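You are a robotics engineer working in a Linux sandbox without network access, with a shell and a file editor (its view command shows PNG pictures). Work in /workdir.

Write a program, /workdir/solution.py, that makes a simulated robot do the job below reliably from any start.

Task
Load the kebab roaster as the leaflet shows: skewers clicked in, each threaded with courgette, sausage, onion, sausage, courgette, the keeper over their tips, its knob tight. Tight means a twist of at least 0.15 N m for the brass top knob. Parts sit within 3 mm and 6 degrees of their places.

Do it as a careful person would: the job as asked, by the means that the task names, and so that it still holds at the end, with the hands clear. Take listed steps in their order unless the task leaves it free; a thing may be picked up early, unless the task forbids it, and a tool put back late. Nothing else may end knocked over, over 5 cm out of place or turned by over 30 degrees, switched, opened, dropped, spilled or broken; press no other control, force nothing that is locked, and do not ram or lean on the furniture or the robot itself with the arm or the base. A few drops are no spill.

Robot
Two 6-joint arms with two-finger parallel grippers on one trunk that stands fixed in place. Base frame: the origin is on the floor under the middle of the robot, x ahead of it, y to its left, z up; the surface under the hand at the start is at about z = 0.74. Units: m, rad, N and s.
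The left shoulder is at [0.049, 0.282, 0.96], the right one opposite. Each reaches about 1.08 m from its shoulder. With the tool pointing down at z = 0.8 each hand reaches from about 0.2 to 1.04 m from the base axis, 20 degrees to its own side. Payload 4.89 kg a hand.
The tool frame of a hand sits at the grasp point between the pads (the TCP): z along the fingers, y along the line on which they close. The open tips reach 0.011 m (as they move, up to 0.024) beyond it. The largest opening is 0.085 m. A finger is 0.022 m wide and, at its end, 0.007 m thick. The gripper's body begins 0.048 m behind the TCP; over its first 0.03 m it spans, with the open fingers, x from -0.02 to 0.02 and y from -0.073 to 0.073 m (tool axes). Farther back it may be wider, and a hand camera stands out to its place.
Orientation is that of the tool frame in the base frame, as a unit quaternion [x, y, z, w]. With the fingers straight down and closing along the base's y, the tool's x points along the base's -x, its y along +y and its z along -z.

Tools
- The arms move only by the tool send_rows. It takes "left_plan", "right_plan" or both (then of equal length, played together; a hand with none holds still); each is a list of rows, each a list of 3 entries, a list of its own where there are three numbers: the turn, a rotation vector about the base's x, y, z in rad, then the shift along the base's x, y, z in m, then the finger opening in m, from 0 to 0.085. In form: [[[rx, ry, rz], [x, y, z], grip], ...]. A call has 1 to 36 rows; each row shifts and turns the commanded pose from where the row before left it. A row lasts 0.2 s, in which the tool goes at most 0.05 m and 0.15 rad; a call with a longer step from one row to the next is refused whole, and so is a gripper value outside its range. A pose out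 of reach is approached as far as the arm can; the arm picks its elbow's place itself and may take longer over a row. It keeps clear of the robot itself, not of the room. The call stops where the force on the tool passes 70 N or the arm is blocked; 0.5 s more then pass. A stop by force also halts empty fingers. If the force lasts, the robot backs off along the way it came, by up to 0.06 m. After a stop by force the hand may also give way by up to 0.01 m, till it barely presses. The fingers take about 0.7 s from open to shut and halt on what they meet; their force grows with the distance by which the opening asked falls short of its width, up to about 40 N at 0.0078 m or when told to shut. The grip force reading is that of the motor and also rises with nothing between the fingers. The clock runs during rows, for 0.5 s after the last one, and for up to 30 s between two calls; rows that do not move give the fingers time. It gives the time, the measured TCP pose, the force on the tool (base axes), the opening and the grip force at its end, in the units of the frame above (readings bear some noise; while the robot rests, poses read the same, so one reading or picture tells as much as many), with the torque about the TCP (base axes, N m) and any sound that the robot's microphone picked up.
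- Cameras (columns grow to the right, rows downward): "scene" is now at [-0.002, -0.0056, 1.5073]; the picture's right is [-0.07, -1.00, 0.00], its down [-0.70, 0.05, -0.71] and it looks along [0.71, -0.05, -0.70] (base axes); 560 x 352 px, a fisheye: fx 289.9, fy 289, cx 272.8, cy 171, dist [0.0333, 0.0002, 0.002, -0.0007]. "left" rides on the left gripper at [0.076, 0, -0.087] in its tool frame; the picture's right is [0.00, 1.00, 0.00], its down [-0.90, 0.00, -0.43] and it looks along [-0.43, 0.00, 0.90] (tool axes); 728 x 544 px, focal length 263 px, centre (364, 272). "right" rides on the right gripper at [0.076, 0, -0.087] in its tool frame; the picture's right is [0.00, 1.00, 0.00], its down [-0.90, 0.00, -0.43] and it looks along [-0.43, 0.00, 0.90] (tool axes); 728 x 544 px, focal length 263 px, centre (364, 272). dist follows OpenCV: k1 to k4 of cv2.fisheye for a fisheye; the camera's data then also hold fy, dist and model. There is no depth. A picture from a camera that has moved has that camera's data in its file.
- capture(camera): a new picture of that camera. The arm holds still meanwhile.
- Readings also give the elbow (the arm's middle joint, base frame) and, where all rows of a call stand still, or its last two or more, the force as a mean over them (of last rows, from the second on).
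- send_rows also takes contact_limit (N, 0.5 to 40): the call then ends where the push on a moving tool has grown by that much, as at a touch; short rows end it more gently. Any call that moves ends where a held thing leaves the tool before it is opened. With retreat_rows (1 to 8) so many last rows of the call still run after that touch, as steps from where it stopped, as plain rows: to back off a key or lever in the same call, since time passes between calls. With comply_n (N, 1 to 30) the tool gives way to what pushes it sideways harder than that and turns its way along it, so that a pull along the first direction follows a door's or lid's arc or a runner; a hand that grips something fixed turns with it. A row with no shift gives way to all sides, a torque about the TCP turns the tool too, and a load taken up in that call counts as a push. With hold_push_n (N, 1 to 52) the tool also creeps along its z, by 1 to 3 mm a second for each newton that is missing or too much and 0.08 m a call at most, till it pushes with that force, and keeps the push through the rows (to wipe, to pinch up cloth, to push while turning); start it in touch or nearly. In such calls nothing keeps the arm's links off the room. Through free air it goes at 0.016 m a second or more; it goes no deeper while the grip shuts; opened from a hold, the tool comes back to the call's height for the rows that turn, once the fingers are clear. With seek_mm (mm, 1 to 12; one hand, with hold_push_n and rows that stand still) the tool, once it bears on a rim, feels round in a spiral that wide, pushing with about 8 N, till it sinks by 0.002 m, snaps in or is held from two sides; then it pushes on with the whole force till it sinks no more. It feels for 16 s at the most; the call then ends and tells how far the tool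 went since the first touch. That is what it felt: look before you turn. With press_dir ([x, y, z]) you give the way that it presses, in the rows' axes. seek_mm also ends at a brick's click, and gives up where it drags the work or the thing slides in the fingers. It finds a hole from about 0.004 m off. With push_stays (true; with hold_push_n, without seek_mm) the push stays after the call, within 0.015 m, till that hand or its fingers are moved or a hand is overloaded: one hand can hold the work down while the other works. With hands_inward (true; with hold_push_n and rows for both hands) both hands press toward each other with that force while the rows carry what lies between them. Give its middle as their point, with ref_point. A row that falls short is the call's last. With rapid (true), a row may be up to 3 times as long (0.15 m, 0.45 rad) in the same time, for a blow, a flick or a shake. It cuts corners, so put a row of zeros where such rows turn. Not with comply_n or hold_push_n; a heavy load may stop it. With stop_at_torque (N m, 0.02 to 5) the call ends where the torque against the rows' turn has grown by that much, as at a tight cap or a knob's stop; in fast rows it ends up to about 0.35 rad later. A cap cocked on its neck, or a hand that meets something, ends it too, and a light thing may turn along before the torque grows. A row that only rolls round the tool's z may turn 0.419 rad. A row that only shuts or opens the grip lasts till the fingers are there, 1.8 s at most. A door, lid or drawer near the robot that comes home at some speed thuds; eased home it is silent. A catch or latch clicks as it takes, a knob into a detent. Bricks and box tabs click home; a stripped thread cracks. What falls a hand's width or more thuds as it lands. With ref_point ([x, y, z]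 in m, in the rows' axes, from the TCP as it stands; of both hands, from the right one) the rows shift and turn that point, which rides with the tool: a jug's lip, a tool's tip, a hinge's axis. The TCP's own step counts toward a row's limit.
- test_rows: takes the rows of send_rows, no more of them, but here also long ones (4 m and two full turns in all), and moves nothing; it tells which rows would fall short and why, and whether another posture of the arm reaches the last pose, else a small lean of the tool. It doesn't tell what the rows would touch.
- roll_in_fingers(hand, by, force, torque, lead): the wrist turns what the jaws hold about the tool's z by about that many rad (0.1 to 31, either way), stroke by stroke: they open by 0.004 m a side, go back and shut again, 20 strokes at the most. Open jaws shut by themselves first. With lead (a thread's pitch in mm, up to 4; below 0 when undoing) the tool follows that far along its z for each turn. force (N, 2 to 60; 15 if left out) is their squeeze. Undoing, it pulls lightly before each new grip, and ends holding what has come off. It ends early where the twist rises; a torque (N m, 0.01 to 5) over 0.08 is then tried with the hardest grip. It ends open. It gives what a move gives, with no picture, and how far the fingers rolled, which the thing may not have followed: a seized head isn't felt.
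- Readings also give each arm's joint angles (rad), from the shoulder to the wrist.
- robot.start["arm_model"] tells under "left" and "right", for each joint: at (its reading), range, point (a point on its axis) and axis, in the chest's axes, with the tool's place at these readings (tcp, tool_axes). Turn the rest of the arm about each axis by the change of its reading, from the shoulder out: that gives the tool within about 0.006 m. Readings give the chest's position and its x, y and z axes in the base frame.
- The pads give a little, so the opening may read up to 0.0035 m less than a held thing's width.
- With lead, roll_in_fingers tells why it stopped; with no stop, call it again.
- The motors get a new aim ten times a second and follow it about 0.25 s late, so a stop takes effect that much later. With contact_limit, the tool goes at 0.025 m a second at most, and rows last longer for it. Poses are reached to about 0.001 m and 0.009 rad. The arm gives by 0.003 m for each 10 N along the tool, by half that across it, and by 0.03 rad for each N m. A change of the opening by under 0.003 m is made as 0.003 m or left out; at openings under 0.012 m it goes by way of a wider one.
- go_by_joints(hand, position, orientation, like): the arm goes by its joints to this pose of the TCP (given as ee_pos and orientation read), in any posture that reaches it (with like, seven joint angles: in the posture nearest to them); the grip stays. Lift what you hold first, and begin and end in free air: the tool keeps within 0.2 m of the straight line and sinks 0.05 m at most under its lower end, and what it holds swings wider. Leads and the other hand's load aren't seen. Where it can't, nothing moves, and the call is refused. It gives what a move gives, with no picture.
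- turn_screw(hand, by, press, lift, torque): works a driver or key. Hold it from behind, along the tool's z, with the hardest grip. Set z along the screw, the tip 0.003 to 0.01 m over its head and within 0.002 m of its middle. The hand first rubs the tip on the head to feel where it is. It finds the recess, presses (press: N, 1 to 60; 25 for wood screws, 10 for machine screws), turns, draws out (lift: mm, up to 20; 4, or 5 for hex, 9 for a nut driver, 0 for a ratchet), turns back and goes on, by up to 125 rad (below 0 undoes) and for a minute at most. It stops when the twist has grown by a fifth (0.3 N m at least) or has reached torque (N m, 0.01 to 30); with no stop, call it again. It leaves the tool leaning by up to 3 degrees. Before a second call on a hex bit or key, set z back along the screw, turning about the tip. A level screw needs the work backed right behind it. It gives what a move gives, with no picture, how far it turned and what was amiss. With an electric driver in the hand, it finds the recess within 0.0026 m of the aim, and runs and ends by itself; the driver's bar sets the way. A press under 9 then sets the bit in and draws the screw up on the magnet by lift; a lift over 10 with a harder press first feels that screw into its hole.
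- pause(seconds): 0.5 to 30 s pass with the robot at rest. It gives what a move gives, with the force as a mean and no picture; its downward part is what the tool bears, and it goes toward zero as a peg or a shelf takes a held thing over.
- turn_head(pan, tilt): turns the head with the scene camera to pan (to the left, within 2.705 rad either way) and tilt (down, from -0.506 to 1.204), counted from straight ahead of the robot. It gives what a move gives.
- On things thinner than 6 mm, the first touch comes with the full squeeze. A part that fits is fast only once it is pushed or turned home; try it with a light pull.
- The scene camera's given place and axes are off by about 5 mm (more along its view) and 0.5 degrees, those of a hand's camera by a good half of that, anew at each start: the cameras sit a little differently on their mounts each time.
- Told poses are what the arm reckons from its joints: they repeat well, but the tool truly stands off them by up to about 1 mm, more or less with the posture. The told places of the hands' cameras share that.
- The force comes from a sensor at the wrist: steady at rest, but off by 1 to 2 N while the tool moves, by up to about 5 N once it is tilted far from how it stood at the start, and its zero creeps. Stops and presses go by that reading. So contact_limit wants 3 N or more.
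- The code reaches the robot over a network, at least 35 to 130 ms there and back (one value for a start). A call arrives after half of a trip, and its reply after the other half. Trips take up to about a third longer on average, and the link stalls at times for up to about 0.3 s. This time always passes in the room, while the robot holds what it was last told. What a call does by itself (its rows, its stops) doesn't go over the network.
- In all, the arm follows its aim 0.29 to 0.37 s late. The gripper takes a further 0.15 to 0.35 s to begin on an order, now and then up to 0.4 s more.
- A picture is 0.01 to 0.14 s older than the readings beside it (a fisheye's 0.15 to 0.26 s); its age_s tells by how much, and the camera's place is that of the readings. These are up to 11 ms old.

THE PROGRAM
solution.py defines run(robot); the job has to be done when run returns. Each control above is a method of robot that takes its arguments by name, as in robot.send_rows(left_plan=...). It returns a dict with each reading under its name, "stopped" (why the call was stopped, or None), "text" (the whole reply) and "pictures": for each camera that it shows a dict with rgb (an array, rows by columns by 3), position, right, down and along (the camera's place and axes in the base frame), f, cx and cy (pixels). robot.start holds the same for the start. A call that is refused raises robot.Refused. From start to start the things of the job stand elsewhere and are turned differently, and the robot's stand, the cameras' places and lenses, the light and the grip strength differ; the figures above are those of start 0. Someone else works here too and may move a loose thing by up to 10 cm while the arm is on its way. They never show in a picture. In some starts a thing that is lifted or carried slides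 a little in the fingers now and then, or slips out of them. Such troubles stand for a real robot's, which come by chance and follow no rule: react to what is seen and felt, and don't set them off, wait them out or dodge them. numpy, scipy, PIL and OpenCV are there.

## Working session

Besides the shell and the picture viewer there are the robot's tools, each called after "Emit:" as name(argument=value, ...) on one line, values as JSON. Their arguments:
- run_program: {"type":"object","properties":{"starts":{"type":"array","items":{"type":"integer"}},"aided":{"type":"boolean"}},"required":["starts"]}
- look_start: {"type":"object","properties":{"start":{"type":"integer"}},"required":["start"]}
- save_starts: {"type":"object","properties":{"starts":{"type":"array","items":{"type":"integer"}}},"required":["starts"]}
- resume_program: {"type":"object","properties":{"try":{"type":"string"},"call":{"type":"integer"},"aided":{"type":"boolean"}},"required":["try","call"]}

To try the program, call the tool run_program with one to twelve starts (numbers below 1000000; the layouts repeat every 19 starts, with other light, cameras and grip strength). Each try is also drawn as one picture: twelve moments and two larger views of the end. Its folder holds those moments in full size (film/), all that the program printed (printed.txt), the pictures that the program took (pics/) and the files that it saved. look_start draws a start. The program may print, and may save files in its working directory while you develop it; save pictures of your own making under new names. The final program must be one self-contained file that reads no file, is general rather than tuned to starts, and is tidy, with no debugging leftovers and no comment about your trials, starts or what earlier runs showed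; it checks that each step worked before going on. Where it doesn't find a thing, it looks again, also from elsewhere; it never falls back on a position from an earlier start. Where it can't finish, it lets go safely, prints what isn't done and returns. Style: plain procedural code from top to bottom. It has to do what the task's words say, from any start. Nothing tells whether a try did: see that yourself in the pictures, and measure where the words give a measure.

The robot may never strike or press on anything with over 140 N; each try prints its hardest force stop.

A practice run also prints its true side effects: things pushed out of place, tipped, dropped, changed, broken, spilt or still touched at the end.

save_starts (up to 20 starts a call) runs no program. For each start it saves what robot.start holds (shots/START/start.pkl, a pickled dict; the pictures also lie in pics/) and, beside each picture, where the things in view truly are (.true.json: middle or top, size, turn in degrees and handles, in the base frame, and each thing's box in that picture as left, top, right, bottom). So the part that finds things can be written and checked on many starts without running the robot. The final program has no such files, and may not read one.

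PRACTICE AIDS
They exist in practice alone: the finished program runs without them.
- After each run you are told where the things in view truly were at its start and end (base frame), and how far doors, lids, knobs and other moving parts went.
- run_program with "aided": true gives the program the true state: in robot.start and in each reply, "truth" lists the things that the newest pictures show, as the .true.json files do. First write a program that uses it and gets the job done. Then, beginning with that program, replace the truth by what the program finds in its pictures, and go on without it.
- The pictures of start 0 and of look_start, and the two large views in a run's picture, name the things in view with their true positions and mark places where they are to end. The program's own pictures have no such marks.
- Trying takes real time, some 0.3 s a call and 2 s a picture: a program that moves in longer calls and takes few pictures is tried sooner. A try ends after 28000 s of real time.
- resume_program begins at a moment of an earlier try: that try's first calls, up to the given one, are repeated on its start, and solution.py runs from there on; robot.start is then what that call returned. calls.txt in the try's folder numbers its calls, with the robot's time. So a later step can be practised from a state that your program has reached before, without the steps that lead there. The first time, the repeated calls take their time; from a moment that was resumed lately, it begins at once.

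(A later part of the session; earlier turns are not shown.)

```bash
cd /workdir && ls -la . src dev runs | head -120 && cat src/p1_core.py
```

```text
.:
total 52
drwxr-xr-x  9 agent agent  4096 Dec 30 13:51 .
drwxr-xr-x 22 root  root   4096 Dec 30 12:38 ..
drwxr-xr-x  2 agent agent  4096 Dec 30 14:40 dev
drwxr-xr-x  2 agent agent  4096 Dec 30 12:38 pics
drwxr-xr-x 17 agent agent  4096 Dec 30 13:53 runs
drwxr-xr-x 21 agent agent  4096 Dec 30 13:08 shots
-rw-r--r--  1 agent agent 14645 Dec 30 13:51 solution.py
drwxr-xr-x  2 agent agent  4096 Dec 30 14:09 src
drwxr-xr-x  3 agent agent  4096 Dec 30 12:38 start0
drwxr-xr-x  2 agent agent  4096 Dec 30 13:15 v

dev:
total 632
drwxr-xr-x 2 agent agent   4096 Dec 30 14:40 .
drwxr-xr-x 9 agent agent   4096 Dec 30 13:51 ..
-rw-r--r-- 1 agent agent   2639 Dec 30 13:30 base.py
-rw-r--r-- 1 agent agent   4069 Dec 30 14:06 cal.pkl
-rw-r--r-- 1 agent agent   2117 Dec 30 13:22 cal0.py
-rw-r--r-- 1 agent agent    785 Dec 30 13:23 dim0.py
-rw-r--r-- 1 agent agent   2152 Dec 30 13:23 dim1.py
-rw-r--r-- 1 agent agent   1049 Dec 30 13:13 e1.py
-rw-r--r-- 1 agent agent    827 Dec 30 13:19 e2.py
-rw-r--r-- 1 agent agent   2345 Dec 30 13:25 e3.py
-rw-r--r-- 1 agent agent   2011 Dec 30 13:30 e4.py
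-rw-r--r-- 1 agent agent    456 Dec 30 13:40 e5.py
-rw-r--r-- 1 agent agent    420 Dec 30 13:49 e6.py
-rw-r--r-- 1 agent agent    743 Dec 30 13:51 e7.py
-rw-r--r-- 1 agent agent   2659 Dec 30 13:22 fit0.py
-rw-r--r-- 1 agent agent 434596 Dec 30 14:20 found.pkl
-rw-r--r-- 1 agent agent  29090 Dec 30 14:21 good.pkl
-rw-r--r-- 1 agent agent    922 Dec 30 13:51 hook.py
-rw-r--r-- 1 agent agent   2698 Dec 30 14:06 lib.py
-rw-r--r-- 1 agent agent   1013 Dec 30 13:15 mont.py
-rw-r--r-- 1 agent agent   1481 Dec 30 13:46 reach0.py
-rw-r--r-- 1 agent agent   4370 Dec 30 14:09 room.pkl
-rw-r--r-- 1 agent agent    225 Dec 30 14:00 t1.py
-rw-r--r-- 1 agent agent    675 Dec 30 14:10 t10.py
-rw-r--r-- 1 agent agent    605 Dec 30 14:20 t11.py
-rw-r--r-- 1 agent agent   1554 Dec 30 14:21 t12.py
-rw-r--r-- 1 agent agent   1564 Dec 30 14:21 t13.py
-rw-r--r-- 1 agent agent    541 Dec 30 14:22 t14.py
-rw-r--r-- 1 agent agent   1406 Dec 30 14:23 t15.py
-rw-r--r-- 1 agent agent   1045 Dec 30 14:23 t16.py
-rw-r--r-- 1 agent agent   1447 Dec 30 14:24 t17.py
-rw-r--r-- 1 agent agent    769 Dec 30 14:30 t18.py
-rw-r--r-- 1 agent agent    636 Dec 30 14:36 t19.py
-rw-r--r-- 1 agent agent    773 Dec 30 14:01 t2.py
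-rw-r--r-- 1 agent agent    851 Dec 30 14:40 t20.py
-rw-r--r-- 1 agent agent    263 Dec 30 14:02 t3.py
-rw-r--r-- 1 agent agent   1429 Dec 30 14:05 t4.py
-rw-r--r-- 1 agent agent    673 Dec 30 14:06 t5.py
-rw-r--r-- 1 agent agent    368 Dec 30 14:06 t6.py
-rw-r--r-- 1 agent agent   1448 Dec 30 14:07 t7.py
-rw-r--r-- 1 agent agent    721 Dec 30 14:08 t8.py
-rw-r--r-- 1 agent agent    726 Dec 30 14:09 t9.py
-rw-r--r-- 1 agent agent   2239 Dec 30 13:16 tools.py

runs:
total 68
drwxr-xr-x 17 agent agent 4096 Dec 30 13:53 .
drwxr-xr-x  9 agent agent 4096 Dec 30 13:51 ..
drwxr-xr-x  4 agent agent 4096 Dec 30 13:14 002_start0
drwxr-xr-x  4 agent agent 4096 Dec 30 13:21 003_start0
drwxr-xr-x  4 agent agent 4096 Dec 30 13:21 003_start19
drwxr-xr-x  4 agent agent 4096 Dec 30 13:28 004_start0
drwxr-xr-x  4 agent agent 4096 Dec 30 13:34 005_start0
drwxr-xr-x  3 agent agent 4096 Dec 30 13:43 006_start0
drwxr-xr-x  4 agent agent 4096 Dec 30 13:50 007_start0
drwxr-xr-x  4 agent agent 4096 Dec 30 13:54 008_start1
drwxr-xr-x  4 agent agent 4096 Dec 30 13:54 008_start13
drwxr-xr-x  4 agent agent 4096 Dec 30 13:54 008_start14
drwxr-xr-x  4 agent agent 4096 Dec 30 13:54 008_start17
drwxr-xr-x  4 agent agent 4096 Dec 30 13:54 008_start2
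drwxr-xr-x  4 agent agent 4096 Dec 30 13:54 008_start3
drwxr-xr-x  4 agent agent 4096 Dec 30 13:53 008_start4
drwxr-xr-x  4 agent agent 4096 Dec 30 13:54 008_start8

src:
total 56
drwxr-xr-x 2 agent agent  4096 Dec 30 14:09 .
drwxr-xr-x 9 agent agent  4096 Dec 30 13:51 ..
-rw-r--r-- 1 agent agent 13779 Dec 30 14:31 p1_core.py
-rw-r--r-- 1 agent agent  9310 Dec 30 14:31 p2_fit.py
-rw-r--r-- 1 agent agent  4271 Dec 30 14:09 p3_room.py
-rw-r--r-- 1 agent agent  9536 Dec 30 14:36 p4_find.py
"""Load the kebab roaster: skewers, five layers of food, keeper, knob.

The hand cameras are calibrated on the roaster and the fingers. Each part is found by fitting its
outline to the edges in the pictures, looked at again in the hand, and set in place under a force guard.
"""
import cv2
import numpy as np
from scipy.spatial.distance import cdist
from scipy.spatial.transform import Rotation

UP = np.array([0.0, 0.0, 1.0])
SIDE = {"left": 1, "right": -1}
OTHER = {"left": "right", "right": "left"}

# The arms and hands (m).
SHOULDER = {hand: np.array([0.06, 0.42 * side, 0.96]) for hand, side in SIDE.items()}
UPPER_ARM, FOREARM, ARM_OFFSET, WRIST_LINK, TOOL_LENGTH = 0.425, 0.392, 0.134, 0.1, 0.242
WIDE = 0.085
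PALM = 0.045
CAMERA_PLACE = np.array([0.076, 0.0, -0.087])
CAMERA_AXES = np.array([[0, -0.90286, -0.42993], [1, 0, 0], [0, -0.42993, 0.90286]])

# What is known of the robot and the room; filled in as the job goes on.
state = {}


class Failed(Exception):
    """A step did not work."""


# ---------------------------------------------------------------- geometry

def unit(v):
    v = np.asarray(v, float)
    return v / np.maximum(np.linalg.norm(v, axis=-1, keepdims=True), 1e-12)


def turn(vector):
    return Rotation.from_rotvec(vector).as_matrix()


def heading(angle):
    return np.array([np.cos(angle), np.sin(angle), 0.0])


def bearing(v):
    return np.arctan2(v[1], v[0])


def wrap(angle, period=2 * np.pi):
    return (angle + period / 2) % period - period / 2


def at_height(p, z):
    return np.array([p[0], p[1], z])


def gap(p, q):
    """Distance in plan."""
    return np.hypot(p[0] - q[0], p[1] - q[1])


def lean_of(axis):
    """The rotation vector that tips the vertical onto the axis."""
    return unit(np.cross(UP, axis)) * np.arccos(np.clip(axis[2], -1, 1))


def tool_axes(yaw=0.0, lean=(0, 0, 0)):
    """Fingers down, turned by yaw (the camera looks that way), then tipped by lean."""
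    return turn(lean) @ turn(yaw * UP) @ np.diag([-1.0, 1.0, -1.0])


def pitched(yaw, pitch):
    """Fingers tipped by pitch toward the way that the camera looks."""
    return tool_axes(yaw, -pitch * heading(yaw + np.pi / 2))


def yaw_and_lean(R):
    lean = lean_of(-R[:, 2])
    return bearing(-turn(-lean) @ R[:, 0]), lean


def compose(a, b):
    """Poses are pairs of a place and a rotation matrix."""
    return a[0] + a[1] @ b[0], a[1] @ b[1]


def invert(a):
    return -a[1].T @ a[0], a[1].T


def shifted(pose, by):
    return pose[0] + by, pose[1]


# ---------------------------------------------------------------- the arm's shape and reach

def finger_reach(opening):
    """How far the fingertips stand beyond the TCP; they swing on parallel links."""
    return 0.024 - 0.057 + np.sqrt(0.057 ** 2 - (opening / 2 - 0.006) ** 2)


def hand_boxes(opening, closed=None):
    """The hand as boxes (low and high corners, tool axes), swept from one opening to the other."""
    closed = opening if closed is None else closed
    a, b, tip = closed / 2, opening / 2, finger_reach(closed)
    knuckle = tip - 0.038
    boxes = [[-0.02, -0.043, -0.1, 0.02, 0.043, -PALM], [-0.04, -0.04, -0.2, 0.04, 0.04, -0.095],
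             [-0.058, -0.02, -0.127, -0.03, 0.02, -0.08], [0.062, -0.018, -0.12, 0.101, 0.018, -0.08],
             [0.03, -0.018, -0.127, 0.07, 0.018, -0.1]]
    for box in ([-0.011, a, knuckle, 0.011, b + 0.0075, tip],
                [-0.011, a, knuckle, 0.011, b + 0.014, tip - 0.005],
                [-0.017, a, knuckle - 0.016, 0.017, b + 0.034, knuckle],
                [-0.02, min(a, 0.016), -0.095, 0.02, 0.077, knuckle - 0.014]):
        boxes += [box, [box[0], -box[4], box[2], box[3], -box[1], box[5]]]
    return np.reshape(boxes, (-1, 2, 3))


def box_corners(boxes):
    picks = np.array([[i, j, k] for i in (0, 1) for j in (0, 1) for k in (0, 1)])
    return boxes[:, picks, [0, 1, 2]]


def arm_points(hand, pose):
    """Points along the forearm and wrist, or None where the arm can't take the pose."""
    p, R = pose
    wrist = p - TOOL_LENGTH * R[:, 2]
    out = wrist - SHOULDER[hand]
    if gap(wrist, SHOULDER[hand]) < 0.25:
        return None
    plane = bearing(out) + SIDE[hand] * np.arcsin(ARM_OFFSET / np.hypot(out[0], out[1]))
    ahead, across = heading(plane), heading(plane + np.pi / 2)
    link = np.cross(R[:, 2], across)
    if np.linalg.norm(link) < 0.3:
        return None
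    link = unit(link)
    bend = wrist - WRIST_LINK * link
    span = np.array([(bend - SHOULDER[hand]) @ ahead, bend[2] - SHOULDER[hand][2]])
    length = np.linalg.norm(span)
    roll = np.arctan2(R[:, 1] @ link, -R[:, 0] @ link)
    if not 0.2 < length < UPPER_ARM + FOREARM - 0.005 or abs(roll) > 2.9:
        return None
    rise = bearing(span) + np.arccos((length ** 2 + UPPER_ARM ** 2 - FOREARM ** 2) / (2 * length * UPPER_ARM))
    elbow = SHOULDER[hand] + UPPER_ARM * (np.cos(rise) * ahead + np.sin(rise) * UP)
    end = bend + SIDE[hand] * ARM_OFFSET * across
    return np.vstack([np.linspace(elbow, end, 6), np.linspace(end, bend, 3)[1:], wrist, wrist - 0.03 * R[:, 2]])


def within_reach(hand, pose):
    """The pose, drawn toward the shoulder as far as need be."""
    toward = unit(at_height(SHOULDER[hand] - pose[0], 0))
    for back in np.arange(0, 0.4, 0.01):
        if arm_points(hand, shifted(pose, (back - 0.005) * toward)) is not None:
            return shifted(pose, back * toward)
    return pose


# ---------------------------------------------------------------- moving

def read_pose(hand):
    reply = state["reply"]
    return np.array(reply[hand + "_ee_pos"]), Rotation.from_quat(reply[hand + "_orientation"]).as_matrix()


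def tool_pose(hand):
    """The tool's pose, squared with the place of its camera at the last picture."""
    return shifted(read_pose(hand), state["bias"][hand])


def force(hand):
    return np.array(state["reply"][hand + "_wrist_force"])


def opening(hand):
    return state["reply"][hand + "_opening"]


def between(a, b, step=0.04, angle=0.13):
    """Poses from a to b, turning the way round that doesn't pass the wrist's stop."""
    (yaw0, lean0), (yaw1, lean1) = yaw_and_lean(a[1]), yaw_and_lean(b[1])
    if abs(wrap(yaw1 - yaw0)) < 0.3:
        yaw1 = yaw0 + wrap(yaw1 - yaw0)
    swing = abs(yaw1 - yaw0) + np.linalg.norm(lean1 - lean0)
    count = int(np.ceil(max(np.linalg.norm(b[0] - a[0]) / step, swing / angle, 1) - 1e-6))
    return [(a[0] + t * (b[0] - a[0]), tool_axes(yaw0 + t * (yaw1 - yaw0), lean0 + t * (lean1 - lean0)))
            for t in np.arange(1, count + 1) / count]


def send(hand, poses, **options):
    """Play the poses as rows. Tells whether they were played to the end."""
    for first in range(0, len(poses), 36):
        rows = []
        for p, R in poses[first:first + 36]:
            p0, R0 = state["aim"][hand]
            rows.append([Rotation.from_matrix(R @ R0.T).as_rotvec().tolist(), (p - p0).tolist(), state["grip"][hand]])
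            state["aim"][hand] = p, R
        reply = state["reply"] = state["robot"].send_rows(**{hand + "_plan": rows}, **options)
        state["heard"] += [line for line in reply["text"].splitlines() if line.startswith("heard")]
        cut_short = bool(reply["stopped"]) or "out of reach" in reply["text"]
        if cut_short or "hold_push_n" in options:
            state["aim"][hand] = read_pose(hand)
            return not cut_short
    return True


def move(hand, *stations, step=0.04, angle=0.13, **options):
    """Move through the stations in straight lines. Tells whether the tool got there."""
    poses = [state["aim"][hand]]
    for station in stations:
        poses += between(poses[-1], station, step, angle)
    return send(hand, poses[1:], **options)


def move_by(hand, shift, **options):
    return move(hand, shifted(state["aim"][hand], shift), **options)


def rest(hand, rows=2, **options):
    return send(hand, [state["aim"][hand]] * rows, **options)


def set_grip(hand, width):
    state["grip"][hand] = float(np.clip(width, 0, WIDE))
    rest(hand, 1)


def settle(hand, pose, point=np.zeros(3), tolerance=0.0006):
    """Bring a point that rides with the tool to where it is in the given pose, by the readings."""
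    target = pose[0] + pose[1] @ point
    aim = shifted(pose, -state["bias"][hand])
    for attempt in range(4):
        if not move(hand, aim, step=0.015, angle=0.08):
            return False
        p, R = tool_pose(hand)
        error = target - p - R @ point
        if np.linalg.norm(error * [1, 1, 0.5]) < tolerance:
            break
        aim = shifted(aim, (0.8 if attempt == 0 else 0.6) * error)
    return True


# ---------------------------------------------------------------- cameras

def look(hand):
    """A view from a hand's camera."""
    picture = state["robot"].capture(camera=hand)["pictures"][hand]
    R = np.column_stack([picture["right"], picture["down"], picture["along"]]) @ CAMERA_AXES.T
    tool = picture["position"] - R @ CAMERA_PLACE + state["offset"][hand], R
    state["bias"][hand] = tool[0] - read_pose(hand)[0]
    view = dict(hand=hand, rgb=picture["rgb"], tool=tool, opening=opening(hand), f=picture["f"],
                middle=np.array([picture["cx"], picture["cy"]]) - 0.5)
    return develop(mounted(view, state["mount"][hand]))


def mounted(view, error):
    """The view with its camera's pose, given the shift and turn of the camera on its mount."""
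    eye, axes = compose(view["tool"], (CAMERA_PLACE + error[:3], turn(error[3:6]) @ CAMERA_AXES))
    return dict(view, eye=eye, axes=axes)


def develop(view):
    """Add the smoothed picture, its tints (log red/green, log blue/green) and its edges (strength at twice the angle)."""
    logs = np.log(cv2.GaussianBlur(view["rgb"].astype(np.float32), (0, 0), 0.7) + 12)
    image = cv2.GaussianBlur(16 * np.sqrt(view["rgb"].astype(np.float32) + 4), (0, 0), 0.7)
    du, dv = (cv2.Sobel(image, -1, *way, scale=1 / 8) for way in ((1, 0), (0, 1)))
    energy = (du * du + dv * dv).sum(2)
    grain = 3.0 + 2.5 * np.sqrt(np.median(energy))
    field = np.dstack([(du * du - dv * dv).sum(2), 2 * (du * dv).sum(2)]) / (energy + grain ** 2)[..., None]
    boxes = hand_boxes(view["opening"])[[0, *range(5, 13)]] + [[-0.0005], [0.0005]]
    return dict(view, image=image, tints=logs[..., [0, 2]] - logs[..., 1:2], field=field, grain=grain, hand_boxes=boxes)


def project(view, points):
    local = (points - view["eye"]) @ view["axes"]
    return view["middle"] + view["f"] * local[..., :2] / np.maximum(local[..., 2:], 1e-3)


def on_level(view, pixels, z):
    """Where the rays through the pixels meet the height z."""
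    flat = (np.asarray(pixels) - view["middle"]) / view["f"]
    rays = flat @ view["axes"][:, :2].T + view["axes"][:, 2]
    return view["eye"] + rays * (z - view["eye"][2]) / np.minimum(rays[..., 2:], -1e-3)


def sample(image, pixels, how=cv2.INTER_LINEAR):
    """The image's values at the pixels (any array of them); zero outside the image."""
    flat = np.clip(np.reshape(pixels, (-1, 2)), -9, 9999).astype(np.float32)
    padded = np.resize(flat, ((len(flat) + 999) // 1000, 1000, 2))
    values = cv2.remap(image, padded, None, how).reshape(-1, *image.shape[2:])
    return values[:len(flat)].reshape(*np.shape(pixels)[:-1], *image.shape[2:])


def in_sight(view, points):
    """Which points lie in the picture and not behind the hand."""
    rays = points - view["eye"]
    seen = (abs(project(view, points) - view["middle"]) < view["middle"] - 4).all(1) & (rays @ view["axes"][:, 2] > 0.02)
    low = seen & (rays @ view["axes"][:, 1] > 0)
    p, R = view["tool"]
    crossings = (view["hand_boxes"][:, :, None] - (view["eye"] - p) @ R) / (rays[low] @ R + 1e-9)
    seen[low] = (crossings.min(1).max(2) > np.minimum(crossings.max(1).min(2), 1)).all(0)
    return seen


def plan_grid(middle, half, cell, z):
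    """A level grid of points, rows along x and columns along y."""
    x, y = np.meshgrid(np.arange(-half[0], half[0], cell), np.arange(-half[1], half[1], cell), indexing="ij")
    return np.stack([middle[0] + x, middle[1] + y, np.full_like(x, z)], -1)


def begin(robot):
    state.update(robot=robot, reply=robot.start, heard=[], grip={hand: WIDE for hand in SIDE},
                 things=[], load=None, mount={hand: np.zeros(6) for hand in SIDE})
    state["aim"] = {hand: read_pose(hand) for hand in SIDE}
    state["bias"] = {hand: np.zeros(3) for hand in SIDE}
    state["offset"] = {hand: np.zeros(3) for hand in SIDE}


def parking(hand):
    return np.array([0.42, 0.47 * SIDE[hand], 1.06]), tool_axes()


def spot_roaster():
    """The roaster's rough place: a dark disc on a light ground, in the scene camera's picture."""
    grid = plan_grid((0.75, 0), (0.4, 0.5), 0.004, 0.765)
    radius = np.linalg.norm(plan_grid((0, 0), (0.108, 0.11), 0.004, 0), axis=2)
    around, inside = (radius > 0.092) & (radius < 0.105), (radius > 0.05) & (radius < 0.083)
    for pan, tilt in ((0, 0.78), (0.3, 0.7), (-0.3, 0.7)):
        state["reply"] = state["robot"].turn_head(pan=pan, tilt=tilt)
        state["robot"].pause(seconds=0.5)
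        picture = state["robot"].capture(camera="scene")["pictures"]["scene"]
        local = (grid - picture["position"]) @ np.column_stack([picture["right"], picture["down"], picture["along"]])
        off_axis = np.arccos(unit(local)[..., 2:])
        bent = off_axis * np.polyval([*picture["dist"][::-1], 1], off_axis ** 2)
        pixels = unit(local[..., :2]) * bent * [picture["f"], picture["fy"]] + [picture["cx"], picture["cy"]]
        light = np.log(sample(picture["rgb"], pixels).mean(2) + 30)
        score = cv2.filter2D(light, -1, around / around.sum() - inside / inside.sum())
        if score.max() > 0.5:
            return grid[np.unravel_index(score.argmax(), score.shape)]
    raise Failed("the roaster was not found")
```

```bash
cd /workdir && cat src/p2_fit.py
```

```text
# ---------------------------------------------------------------- shapes and their outlines

def ring(x, y, radius, z, spacing=0.0025):
    """Points round a level circle, each with its outward direction."""
    angles = np.linspace(0, 2 * np.pi, int(np.clip(2 * np.pi * radius / spacing, 10, 90)), endpoint=False)
    out = np.column_stack([np.cos(angles), np.sin(angles), 0 * angles])
    return np.hstack([[x, y, z] + radius * out, out])


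def make_shape(cylinders=(), rings=(), lines=(), **more):
    """A shape from upright cylinders (x, y, radius, low, high), rings (x, y, radius, z) and straight lines."""
    none = [np.zeros((0, 6))]
    circles = np.vstack(none + [ring(*r) for r in [*rings, *[(*c[:3], z) for c in cylinders for z in c[3:]]]])
    edges = [np.hstack([circles[:, :3], np.cross(UP, circles[:, 3:])])]
    for a, b in np.reshape(lines, (-1, 2, 3)):
        edges.append(np.linspace([*a, *unit(b - a)], [*b, *unit(b - a)], int(np.clip(np.linalg.norm(b - a) / 0.002, 3, 50))))
    flanks = [(x, y, z, side * radius) for x, y, radius, low, high in cylinders for side in (-1, 1)
              for z in np.linspace(low, high, int(np.clip((high - low) / 0.003, 0, 30)) + 2)[1:-1]]
    walls = np.vstack(none + [ring(x, y, radius, z, 0.005) for x, y, radius, low, high in cylinders
                              for z in np.linspace(low + 0.0015, high - 0.0015, int((high - low) / 0.007) + 2)])
    halo = np.vstack(none + [ring(x, y, radius + 0.0025, z, 0.004) for x, y, radius, low, high in cylinders
                             for z in np.linspace(low - 0.0025, high + 0.0025, 4)])
    return dict(edges=np.vstack(edges), flanks=np.reshape(flanks, (-1, 4)), solids=np.reshape(cylinders, (-1, 5)),
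                walls=walls, halo=halo[:, :3], skin=np.vstack([*edges, walls])[:, :3], **more)


def skin(shape, pose):
    """Points all over the shape's surface."""
    return pose[0] + shape["skin"] @ pose[1].T


def behind(view, points, shape, pose):
    """Which points the shape hides."""
    points = (points - pose[0]) @ pose[1]
    rays = (view["eye"] - pose[0]) @ pose[1] - points + 1e-9
    x, y, radius, low, high = shape["solids"].T[..., None]
    sunk = shape.get("sunk", 0) + 2e-4
    enter, leave = np.sort([(z - points[:, 2]) / rays[:, 2] for z in (low + sunk, high - sunk)], 0).clip(0, 1)
    dx, dy = points[:, 0] - x, points[:, 1] - y
    t = np.clip(-(dx * rays[:, 0] + dy * rays[:, 1]) / (rays[:, :2] ** 2).sum(1), enter, leave)
    return ((leave > enter) & (np.hypot(dx + t * rays[:, 0], dy + t * rays[:, 1]) < radius - 1e-5)).any(0)


def visible(view, points, blockers):
    seen = in_sight(view, points)
    for blocker in blockers:
        seen &= ~behind(view, points, *blocker)
    return seen


def outline(view, shape, pose, others=()):
    """The shape's visible edges: their points and their normals in the picture, which shrink as an edge is seen end on."""
    middles, radii = shape["flanks"][:, :3], shape["flanks"][:, 3:]
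    toward = ((view["eye"] - pose[0]) @ pose[1] - middles) * [1, 1, 0]
    k = np.clip(radii / np.linalg.norm(toward, axis=1, keepdims=True), -1, 1)
    toward = unit(toward)
    flanks = middles + radii * (k * toward + np.sqrt(1 - k * k) * toward[:, [1, 0, 2]] * [-1, 1, 0])
    points = pose[0] + np.vstack([shape["edges"][:, :3], flanks]) @ pose[1].T
    tangents = np.vstack([shape["edges"][:, 3:], np.tile(UP, (len(flanks), 1))]) @ pose[1].T
    seen = visible(view, points, [(shape, pose), *others]) | shape.get("of_hand", False)
    points, tangents = points[seen], tangents[seen]
    along = unit(project(view, points + 1e-4 * tangents) - project(view, points))
    breadth = (1 - (unit(points - view["eye"]) * tangents).sum(1, keepdims=True) ** 2).clip(1e-6) ** 0.25
    return points, along[:, ::-1] * [1, -1] * breadth


def visible_walls(view, shape, pose, others=()):
    """Points on the shape's walls that face the camera."""
    points, out = pose[0] + shape["walls"][:, :3] @ pose[1].T, shape["walls"][:, 3:] @ pose[1].T
    facing = (unit(view["eye"] - points) * out).sum(1) > 0.3
    return points[facing & visible(view, points, [(shape, pose), *others])]


def edge_terms(view, points, normals, reach):
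    """For each point of an outline: pixels to the nearest edge, its weight, and pixels gained per metre moved."""
    steps, normals = np.arange(-reach - 1, reach + 1.01, 0.5), unit(normals)
    line = project(view, points)[:, None] + steps[:, None] * normals[:, None]
    profile = sum(sample(view["image"], line + k * normals[:, None, ::-1] * [1, -1], cv2.INTER_CUBIC)
                  for k in (-1, 0, 1)) / 3
    slope = np.linalg.norm(profile[:, 2:] - profile[:, :-2], axis=2)
    before, here, after = slope[:, :-2], slope[:, 1:-1], slope[:, 2:]
    strength = (here >= before) * (here >= after) * here ** 2 / (here ** 2 + view["grain"] ** 2)
    best = np.arange(len(points)), (strength * here ** 0.3 * np.exp(-0.5 * (steps[2:-2] / reach) ** 2)).argmax(1)
    offsets = steps[2:-2][best[1]] + 0.25 * ((before - after) / np.minimum(before - 2 * here + after, -1e-6))[best]
    local = (points - view["eye"]) @ view["axes"]
    gains = np.column_stack([normals, -(normals * local[:, :2]).sum(1) / local[:, 2]]) * view["f"] / local[:, 2:]
    return offsets.clip(-reach, reach), strength[best], gains @ view["axes"].T


def robust_step(J, offsets, weights, x, sigma, reach):
    """The change of the parameters x that best explains the offsets, with x held to zero by sigma."""
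    scale, step = max(reach / 3, 0.4), np.zeros(len(x))
    for _ in range(6):
        w = weights / (scale ** 2 + (offsets - J @ step) ** 2) / 4
        step = np.linalg.solve(J.T @ (J * w[:, None]) + np.diag(1 / sigma ** 2), J.T @ (w * offsets) - x / sigma ** 2)
    return step


def fit_pose(views, shape, pose, sigma, reaches=(4, 3, 2, 1.5), others=(), axes=np.eye(3), pivot=0.0):
    """The pose that lays the outline on the edges.

    sigma tells how far the point at the height pivot may shift along the axes, and the shape turn about them.
    """
    x, now, start = np.zeros(6), pose, pose[0] + pivot * pose[1][:, 2]
    for reach in reaches:
        terms = []
        for view in views:
            points, normals = outline(view, shape, now, others)
            if len(points):
                offsets, weights, gains = edge_terms(view, points, normals, reach)
                levers = points - start - axes @ x[:3]
                terms.append((np.hstack([gains @ axes, np.cross(levers, gains) @ axes]), offsets, weights))
        if terms:
            x = x + robust_step(*map(np.concatenate, zip(*terms)), x, np.array(sigma) + 1e-7, reach)
            R = turn(axes @ x[3:]) @ pose[1]
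            now = start + axes @ x[:3] - pivot * R[:, 2], R
    return now


def edge_scores(views, shape, pose, shifts, others):
    """The share of the outline that edges in the pictures bear out, for each shift of the shape."""
    total, count = np.zeros(len(shifts)), 10
    for view in views:
        points, normals = outline(view, shape, pose, others)
        if len(points):
            u, v = normals.T
            field = sample(view["field"], project(view, points + shifts[:, None]))
            total += field[..., 0] @ (u * u - v * v) + field[..., 1] @ (2 * u * v)
            # Half of the measure is the same however the shape is turned, so a pose gains by explaining more edges.
            unblocked = visible(view, pose[0] + shape["edges"][:, :3] @ pose[1].T, others)
            count += 0.5 * (normals ** 2).sum() + 0.3 * unblocked.mean() * (len(shape["edges"]) + len(shape["flanks"]))
    return total / count


def tint_scores(views, shape, pose, shifts, others):
    """How cleanly the shape's tint sets its walls off from what is round it, for each shift of the shape."""
    total, count = np.zeros(len(shifts)), 3
    for view in views:
        walls, halo = visible_walls(view, shape, pose, others), pose[0] + shape["halo"] @ pose[1].T
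        halo = halo[visible(view, halo, others) & ~behind(view, halo + 0.05 * unit(halo - view["eye"]), dict(shape, sunk=-0.001), pose)]
        if len(walls) and len(halo):
            inner, outer = (sample(view["tints"], project(view, part + shifts[:, None])) @ shape["tint"] for part in (walls, halo))
            step = inner.mean(1) - outer.mean(1)
            total += len(walls) * step / np.sqrt(step ** 2 + 3 * (inner.var(1) + outer.var(1)) + 0.08 ** 2)
            count += len(walls)
    return total / count


def scores(views, shape, pose, shifts=np.zeros((1, 3)), others=()):
    """How well the pictures bear out the shape at the pose (1 at best), for each shift of it."""
    ways = [edge_scores, tint_scores] if "tint" in shape else [edge_scores]
    return np.mean([way(views, shape, pose, shifts, others) for way in ways], axis=0)


def best_shift(views, shape, pose, half, cell, others=(), resting=False):
    """The best score within a level square round the pose, and the pose that has it."""
    shifts = plan_grid((0, 0), (half + 1e-6, half + 1e-6), cell, 0).reshape(-1, 3)
    if resting:
        points = skin(shape, pose)[::2] + shifts[:, None]
        shifts[:, 2] = (ground(points) - points[..., 2]).max(1)
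    found = scores(views, shape, pose, shifts, others)
    return found.max(), shifted(pose, shifts[found.argmax()])
```

```bash
cd /workdir && cat src/p3_room.py src/p4_find.py
```

```text
# ---------------------------------------------------------------- the roaster, the board and the leaflet

# Heights on the roaster count from its foot.
TRAY_FLOOR, TRAY_RIM, SOCKET_TOP, POST_SHOULDER, STUD_TOP = 0.0098, 0.018, 0.024, 0.142, 0.167
SOCKETS = 0.048 * np.array([heading(angle) for angle in np.radians([180, 60, -60])])
ROASTER = make_shape([(0, 0, 0.0064, TRAY_FLOOR, POST_SHOULDER), (0, 0, 0.0028, POST_SHOULDER, STUD_TOP),
                      *[(x, y, 0.008, TRAY_FLOOR, SOCKET_TOP) for x, y, _ in SOCKETS]],
                     [(0, 0, 0.088, TRAY_RIM), (0, 0, 0.0838, TRAY_RIM + 0.0003), (0, 0, 0.0778, TRAY_FLOOR),
                      *[(x, y, 0.0029, SOCKET_TOP) for x, y, _ in SOCKETS]])


# The board's pose is that of the middle of its top, the leaflet's that of the middle of its foot.
BOARD_HALF, BOARD_THICKNESS = np.array([0.16, 0.43]), 0.012
BOARD = make_shape(lines=[np.array(line) * [*(side * BOARD_HALF), 0] for side in (-1, 1)
                          for line in ([[1, -0.95, 0], [1, 0.95, 0]], [[-0.9, 1, 0], [0.9, 1, 0]])])
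LEAFLET_HALF, LEAFLET_SLOPE = 0.211, np.array([0.488, 0, 0.873])
LEAFLET = make_shape(lines=[[[0, -LEAFLET_HALF, 0], [0, LEAFLET_HALF, 0]],
                            *[[[0, y, 0], [0, y, 0] + 0.22 * LEAFLET_SLOPE] for y in (-LEAFLET_HALF, LEAFLET_HALF)]])


def pad_shape(width):
    """The edges of the finger pads that the hand's camera sees."""
    lines = np.array([[[-0.01, 0, -0.034], [-0.01, 0, -0.006]], [[-0.005, 0, 0], [0.006, 0, 0]],
                      [[0.0092, 0.002, 0], [0.0092, 0.006, 0]], [[0.0092, 0.0086, -0.03], [0.0092, 0.0086, -0.001]]])
    lines += [0, width / 2, finger_reach(width)]
    return dict(make_shape(lines=[lines, lines * [1, -1, 1]]), of_hand=True)


def calibrate(views, roaster):
    """Fit the place of a camera on its mount, and with it the roaster's pose."""
    sigma = np.array([0.004] * 3 + [0.006] * 3 + [0.01, 0.01, 0.01, 1e-6, 1e-6, 0.1])
    x = np.zeros(12)
    for reach in (10, 8, 7, 5, 4, 3, 2, 2, 1.5, 1.5):
        now = roaster[0] + x[6:9], turn(x[9:]) @ roaster[1]
        terms = []
        for view in views:
            view = mounted(view, x[:6])
            R = view["tool"][1]
            for shape, pose, is_roaster in ((ROASTER, now, 1), (pad_shape(view["opening"]), view["tool"], 0)):
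                points, normals = outline(view, shape, pose)
                offsets, weights, gains = edge_terms(view, points, normals, reach)
                J = np.hstack([-gains @ R, -np.cross(points - view["eye"], gains) @ R,
                               is_roaster * gains, is_roaster * np.cross(points - now[0], gains)])
                terms.append((J, offsets, weights * (1 if is_roaster else 0.3)))
        x += robust_step(*map(np.concatenate, zip(*terms)), x, sigma, reach)
    return x[:6], (roaster[0] + x[6:9], turn(x[9:]) @ roaster[1])


def find_board_and_leaflet(views):
    foot, R = state["roaster"]
    board = best_shift(views, BOARD, (foot - 0.045 * R[:, 0], R), 0.03, 0.003)[1]
    state["board"] = fit_pose(views, BOARD, board, [0.01, 0.01, 0, 0, 0, 0.05])
    behind_board = foot + 0.18 * R[:, 0] - (BOARD_THICKNESS - 0.004) * UP
    tries = [best_shift(views, LEAFLET, (behind_board + y * R[:, 1], turn(yaw * UP) @ R), 0.06, 0.004)
             for yaw in np.arange(-0.3, 0.31, 0.025) for y in (-0.06, 0.06)]
    state["leaflet"] = fit_pose(views, LEAFLET, max(tries, key=lambda t: t[0])[1], [0.02, 0.02, 0, 0, 0, 0.1], (6, 4, 3, 2))


def board_margin(points):
    """How far inside the board's edge the points are."""
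    return (BOARD_HALF - abs((points - state["board"][0]) @ state["board"][1][:, :2])).min(-1)


def ground(points):
    """The height of the table, the board or the roaster's tray under the points."""
    in_tray = np.linalg.norm((points - state["roaster"][0])[..., :2], axis=-1) < 0.08
    return state["board"][0][2] - BOARD_THICKNESS * (board_margin(points) < 0) + TRAY_FLOOR * in_tray


def leaflet_clearance(points):
    """How far the points are from the leaflet and its stand."""
    local = (points - state["leaflet"][0]) @ state["leaflet"][1]
    before = local[..., 2] * LEAFLET_SLOPE[0] - local[..., 0] * LEAFLET_SLOPE[2]
    return np.maximum(before, abs(local[..., 1]) - LEAFLET_HALF)


# ---------------------------------------------------------------- finding the loose things

def food_shape(radius, height, tint, width):
    """A slice with a countersunk hole through it."""
    return make_shape([(0, 0, radius, 0, height)], [(0, 0, 0.0031, 0.0012), (0, 0, 0.0031, height - 0.0012)],
                      sunk=0.0012, tint=unit(tint), middle=height / 2, height=height, width=width)


# A thing's pose is that of its foot. It is gripped at the height "middle", where it is "width" across.
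COLLAR_LOW, COLLAR_HIGH, SKEWER_LENGTH, HOLDER_HEIGHT = 0.012, 0.0154, 0.1365, 0.016
KEEPER_ARMS = [[r * unit(eye) + side * unit(np.cross(UP, eye)) + 0.0035 * UP for r in (0.012, 0.038)]
               for eye in SOCKETS for side in (-0.0051, 0.0051)]
SHAPES = dict(
    courgette=food_shape(0.0199, 0.0198, (-0.55, -0.83), 0.041),
    sausage=food_shape(0.0128, 0.024, (0.96, -0.27), 0.0265),
    onion=food_shape(0.0162, 0.0168, (0.75, 0.66), 0.034),
    knob=make_shape([(0, 0, 0.0082, 0, 0.008), (0, 0, 0.0143, 0.0105, 0.0218)], [(0, 0, 0.0032, 0)],
                    tint=unit((0.3, -0.95)), middle=0.016, width=0.029),
    keeper=make_shape([(0, 0, 0.0108, 0, 0.0145), *[(x, y, 0.0098, 0.001, 0.0035) for x, y, _ in SOCKETS]],
                      [(0, 0, 0.003, 0.0145), *[(x, y, 0.003, 0.0035) for x, y, _ in SOCKETS]], KEEPER_ARMS,
                      middle=0.007, width=0.022),
    skewer=make_shape([(0, 0, 0.0024, 0, SKEWER_LENGTH - 0.0015), (0, 0, 0.0087, COLLAR_LOW, COLLAR_HIGH)],
                      middle=SKEWER_LENGTH - PALM + 0.005, width=0.0048),
    holder=make_shape([(0, 0, 0.0118, 0, HOLDER_HEIGHT - 0.0004)], middle=0.008, width=0.024))
IN_HOLDER = (HOLDER_HEIGHT - COLLAR_LOW) * UP
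SHAPES["stand"] = make_shape([*SHAPES["holder"]["solids"], (0, 0, 0.0087, HOLDER_HEIGHT, COLLAR_HIGH + IN_HOLDER[2]),
                              (0, 0, 0.0024, COLLAR_HIGH + IN_HOLDER[2], SKEWER_LENGTH + IN_HOLDER[2] - 0.0015)],
                             middle=0.012, width=0.024)
FOOD = ("courgette", "sausage", "onion")
LAYERS = ("courgette", "sausage", "onion", "sausage", "courgette")
NEEDED = dict(skewer=3, courgette=6, sausage=6, onion=3, keeper=1, knob=1)


def middle_of(kind, pose):
    return pose[0] + SHAPES[kind]["middle"] * pose[1][:, 2]


def place_of(thing):
    return middle_of(thing["kind"], thing["pose"])


def add_thing(kind, pose, fixed=False):
    state["things"].append(dict(kind=kind, pose=pose, fixed=fixed, inspected=False, failures=0))
    return state["things"][-1]


def forget(thing):
    state["things"] = [other for other in state["things"] if other is not thing]


def missing(kind):
    return NEEDED[kind] - sum(thing["kind"] == kind for thing in state["things"])


def blockers(views, place, but=None):
    """The shapes that may stand between the views and the place."""
    sight = np.vstack([np.linspace(place, view["eye"], 20) for view in views])
    bodies = [(SHAPES[thing["kind"]], thing["pose"]) for thing in state["things"] if thing is not but]
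    return [body for body in [(ROASTER, state["roaster"]), *bodies] if cdist(skin(*body)[::5], sight).min() < 0.035]


def beside_board(view, points):
    """The tints that the view shows at the points, less that of the board."""
    if "board_tint" not in view:
        board = plan_grid(state["board"][0], BOARD_HALF - 0.01, 0.01, state["board"][0][2]).reshape(-1, 3)
        board = board[in_sight(view, board) & (np.linalg.norm(board - state["roaster"][0], axis=1) > 0.1)]
        pixels = project(view, np.vstack([board, state["board"][0]]))
        exposed = sample(view["rgb"], pixels).max(1) < 250
        view["board_tint"] = np.median(np.vstack([sample(view["tints"], pixels)[exposed], [0.1, -0.15]]), axis=0)
    return sample(view["tints"], project(view, points)) - view["board_tint"]


def likeness(kind, tints):
    """How much the tints are those of the kind."""
    along = SHAPES[kind]["tint"]
    return tints @ along - abs(tints @ [along[1], -along[0]])


def has_colour(views, kind, pose, others):
    if "tint" not in SHAPES[kind]:
        return True
    walls = [(view, visible_walls(view, SHAPES[kind], pose, others)) for view in views]
    tints = [beside_board(view, points) for view, points in walls if len(points)]
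    return len(tints) > 0 and likeness(kind, np.median(np.vstack(tints), axis=0)) > 0.06


def roundness(view):
    """A map of the picture that is high where edges run in all directions."""
    strength = np.linalg.norm(view["field"], axis=2)
    blurred = cv2.GaussianBlur(np.dstack([view["field"] * strength[..., None], strength ** 2]), (0, 0), 8)
    return blurred[..., 2] - np.linalg.norm(blurred[..., :2], axis=2)


def candidates(views):
    """Places on the table where something may lie, the likeliest first."""
    p, R = state["board"]
    grid = p + plan_grid((0.06, 0), (0.265, 0.58), 0.004, 0.012) @ R.T
    points = grid.reshape(-1, 3)
    total, count = np.zeros(len(points)), np.zeros(len(points))
    for view in views:
        seen = in_sight(view, points) & (np.linalg.norm(points - view["eye"], axis=1) < 0.45)
        total += seen * np.sqrt(sample(roundness(view), project(view, points)).clip(0))
        count += seen
    likely = ((leaflet_clearance(points - 0.016 * UP) > 0.008) * total / (count + 0.3)).reshape(grid.shape[:2])
    peaks = (likely == cv2.dilate(likely, np.ones((7, 7)))) & (likely > 0.18)
    return grid[peaks][np.argsort(-likely[peaks])]


def nearest_views(views, place, count=4):
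    round_it = place + ring(0, 0, 0.015, 0)[:, :3]
    seeing = [view for view in views if in_sight(view, round_it).mean() > 0.85]
    return sorted(seeing, key=lambda view: np.linalg.norm(view["eye"] - place))[:count]


def attitudes(kind, any_way):
    """The ways that a thing of this kind may be turned."""
    if kind == "keeper":
        return [turn(yaw * UP) for yaw in np.radians(range(0, 120, 5))]
    tilts = [(0, 1)]
    if any_way and kind in FOOD:
        tilts += [(26, 8), (55, 12), (90, 16)]
    if any_way and kind == "knob":
        tilts += [(26, 8), (62, 12), (90, 16), (120, 12), (154, 8), (180, 1)]
    return [turn(np.radians(tilt) * heading(2 * np.pi * k / count)) for tilt, count in tilts
            for k in range(count // 2 if tilt == 90 and kind in FOOD else count)]


def guess(views, kind, place, others, any_way):
    """The best score and pose of a thing of this kind near the place."""
    shape, best = SHAPES[kind], (0, None)
    tries = [best_shift(views, shape, (place - shape["middle"] * R[:, 2], R), 0.018, 0.002, others, resting=True)
             for R in attitudes(kind, any_way)]
    lean = 0.2 if any_way else 0.01
    for score, pose in sorted(tries, key=lambda t: -t[0])[:10 if any_way else 2]:
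        if score > 0.2:
            pose = fit_pose(views, shape, pose, [0.004, 0.004, 0.002, lean, lean, 0.2], (4, 3, 2, 2, 1.5), others,
                            pivot=shape["middle"])
            score = scores(views, shape, pose, others=others)[0]
            if score > best[0] and has_colour(views, kind, pose, others):
                best = score, pose
    return best[0], best[1] and right_way_up(kind, best[1])


def right_way_up(kind, pose):
    """A slice is the same at both ends, so its lower end counts as its foot."""
    if kind in FOOD and pose[1][2, 2] < 0:
        return compose(pose, (SHAPES[kind]["height"] * UP, turn([np.pi, 0, 0])))
    return pose


def occupied(place, margin=0.0):
    """Whether a known thing, a socket or the post is at the place."""
    posts = state["roaster"][0] + np.vstack([SOCKETS, np.zeros(3)]) @ state["roaster"][1].T
    return (min(gap(place, post) for post in posts) < 0.01 or
            any(np.linalg.norm(place_of(thing) - place) < 0.6 * SHAPES[thing["kind"]]["width"] + margin for thing in state["things"]))


def accept(kind, pose):
    if occupied(middle_of(kind, pose), 0.005) or missing("skewer" if kind == "stand" else kind) <= 0:
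        return
    if kind == "stand":
        add_thing("holder", pose, fixed=True)
        add_thing("skewer", shifted(pose, IN_HOLDER))
    else:
        add_thing(kind, pose)


def find_things(views):
    """Look through the views for the things that are not accounted for, the plain cases first."""
    places = [(place, nearest_views(views, place)) for place in candidates(views)]
    for kinds, any_way, sure, fair in ((FOOD, False, 0.66, 0.66), (["stand"], False, 0.45, 0.35),
                                       (["keeper"], False, 0.48, 0.35), ([*FOOD, "knob"], True, 0.6, 0.45)):
        doubtful = []
        for place, near in places:
            wanted = [kind for kind in kinds if missing("skewer" if kind == "stand" else kind) > 0]
            if len(near) < 2 or not wanted or occupied(place):
                continue
            patch = place + plan_grid((0, 0), (0.026, 0.026), 0.002, 0).reshape(-1, 3)
            tints = np.vstack([beside_board(view, patch) for view in near])
            wanted = [kind for kind in wanted if "tint" not in SHAPES[kind] or (likeness(kind, tints) > 0.2).mean() > 0.02]
            if wanted:
                others = blockers(near, place)
                score, pose, kind = max([(*guess(near, kind, place, others, any_way), kind) for kind in wanted], key=lambda t: t[0])
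                if score > sure:
                    accept(kind, pose)
                elif score > fair:
                    doubtful.append((score, pose, kind))
        for score, pose, kind in sorted(doubtful, key=lambda t: -t[0]):
            accept(kind, pose)
```

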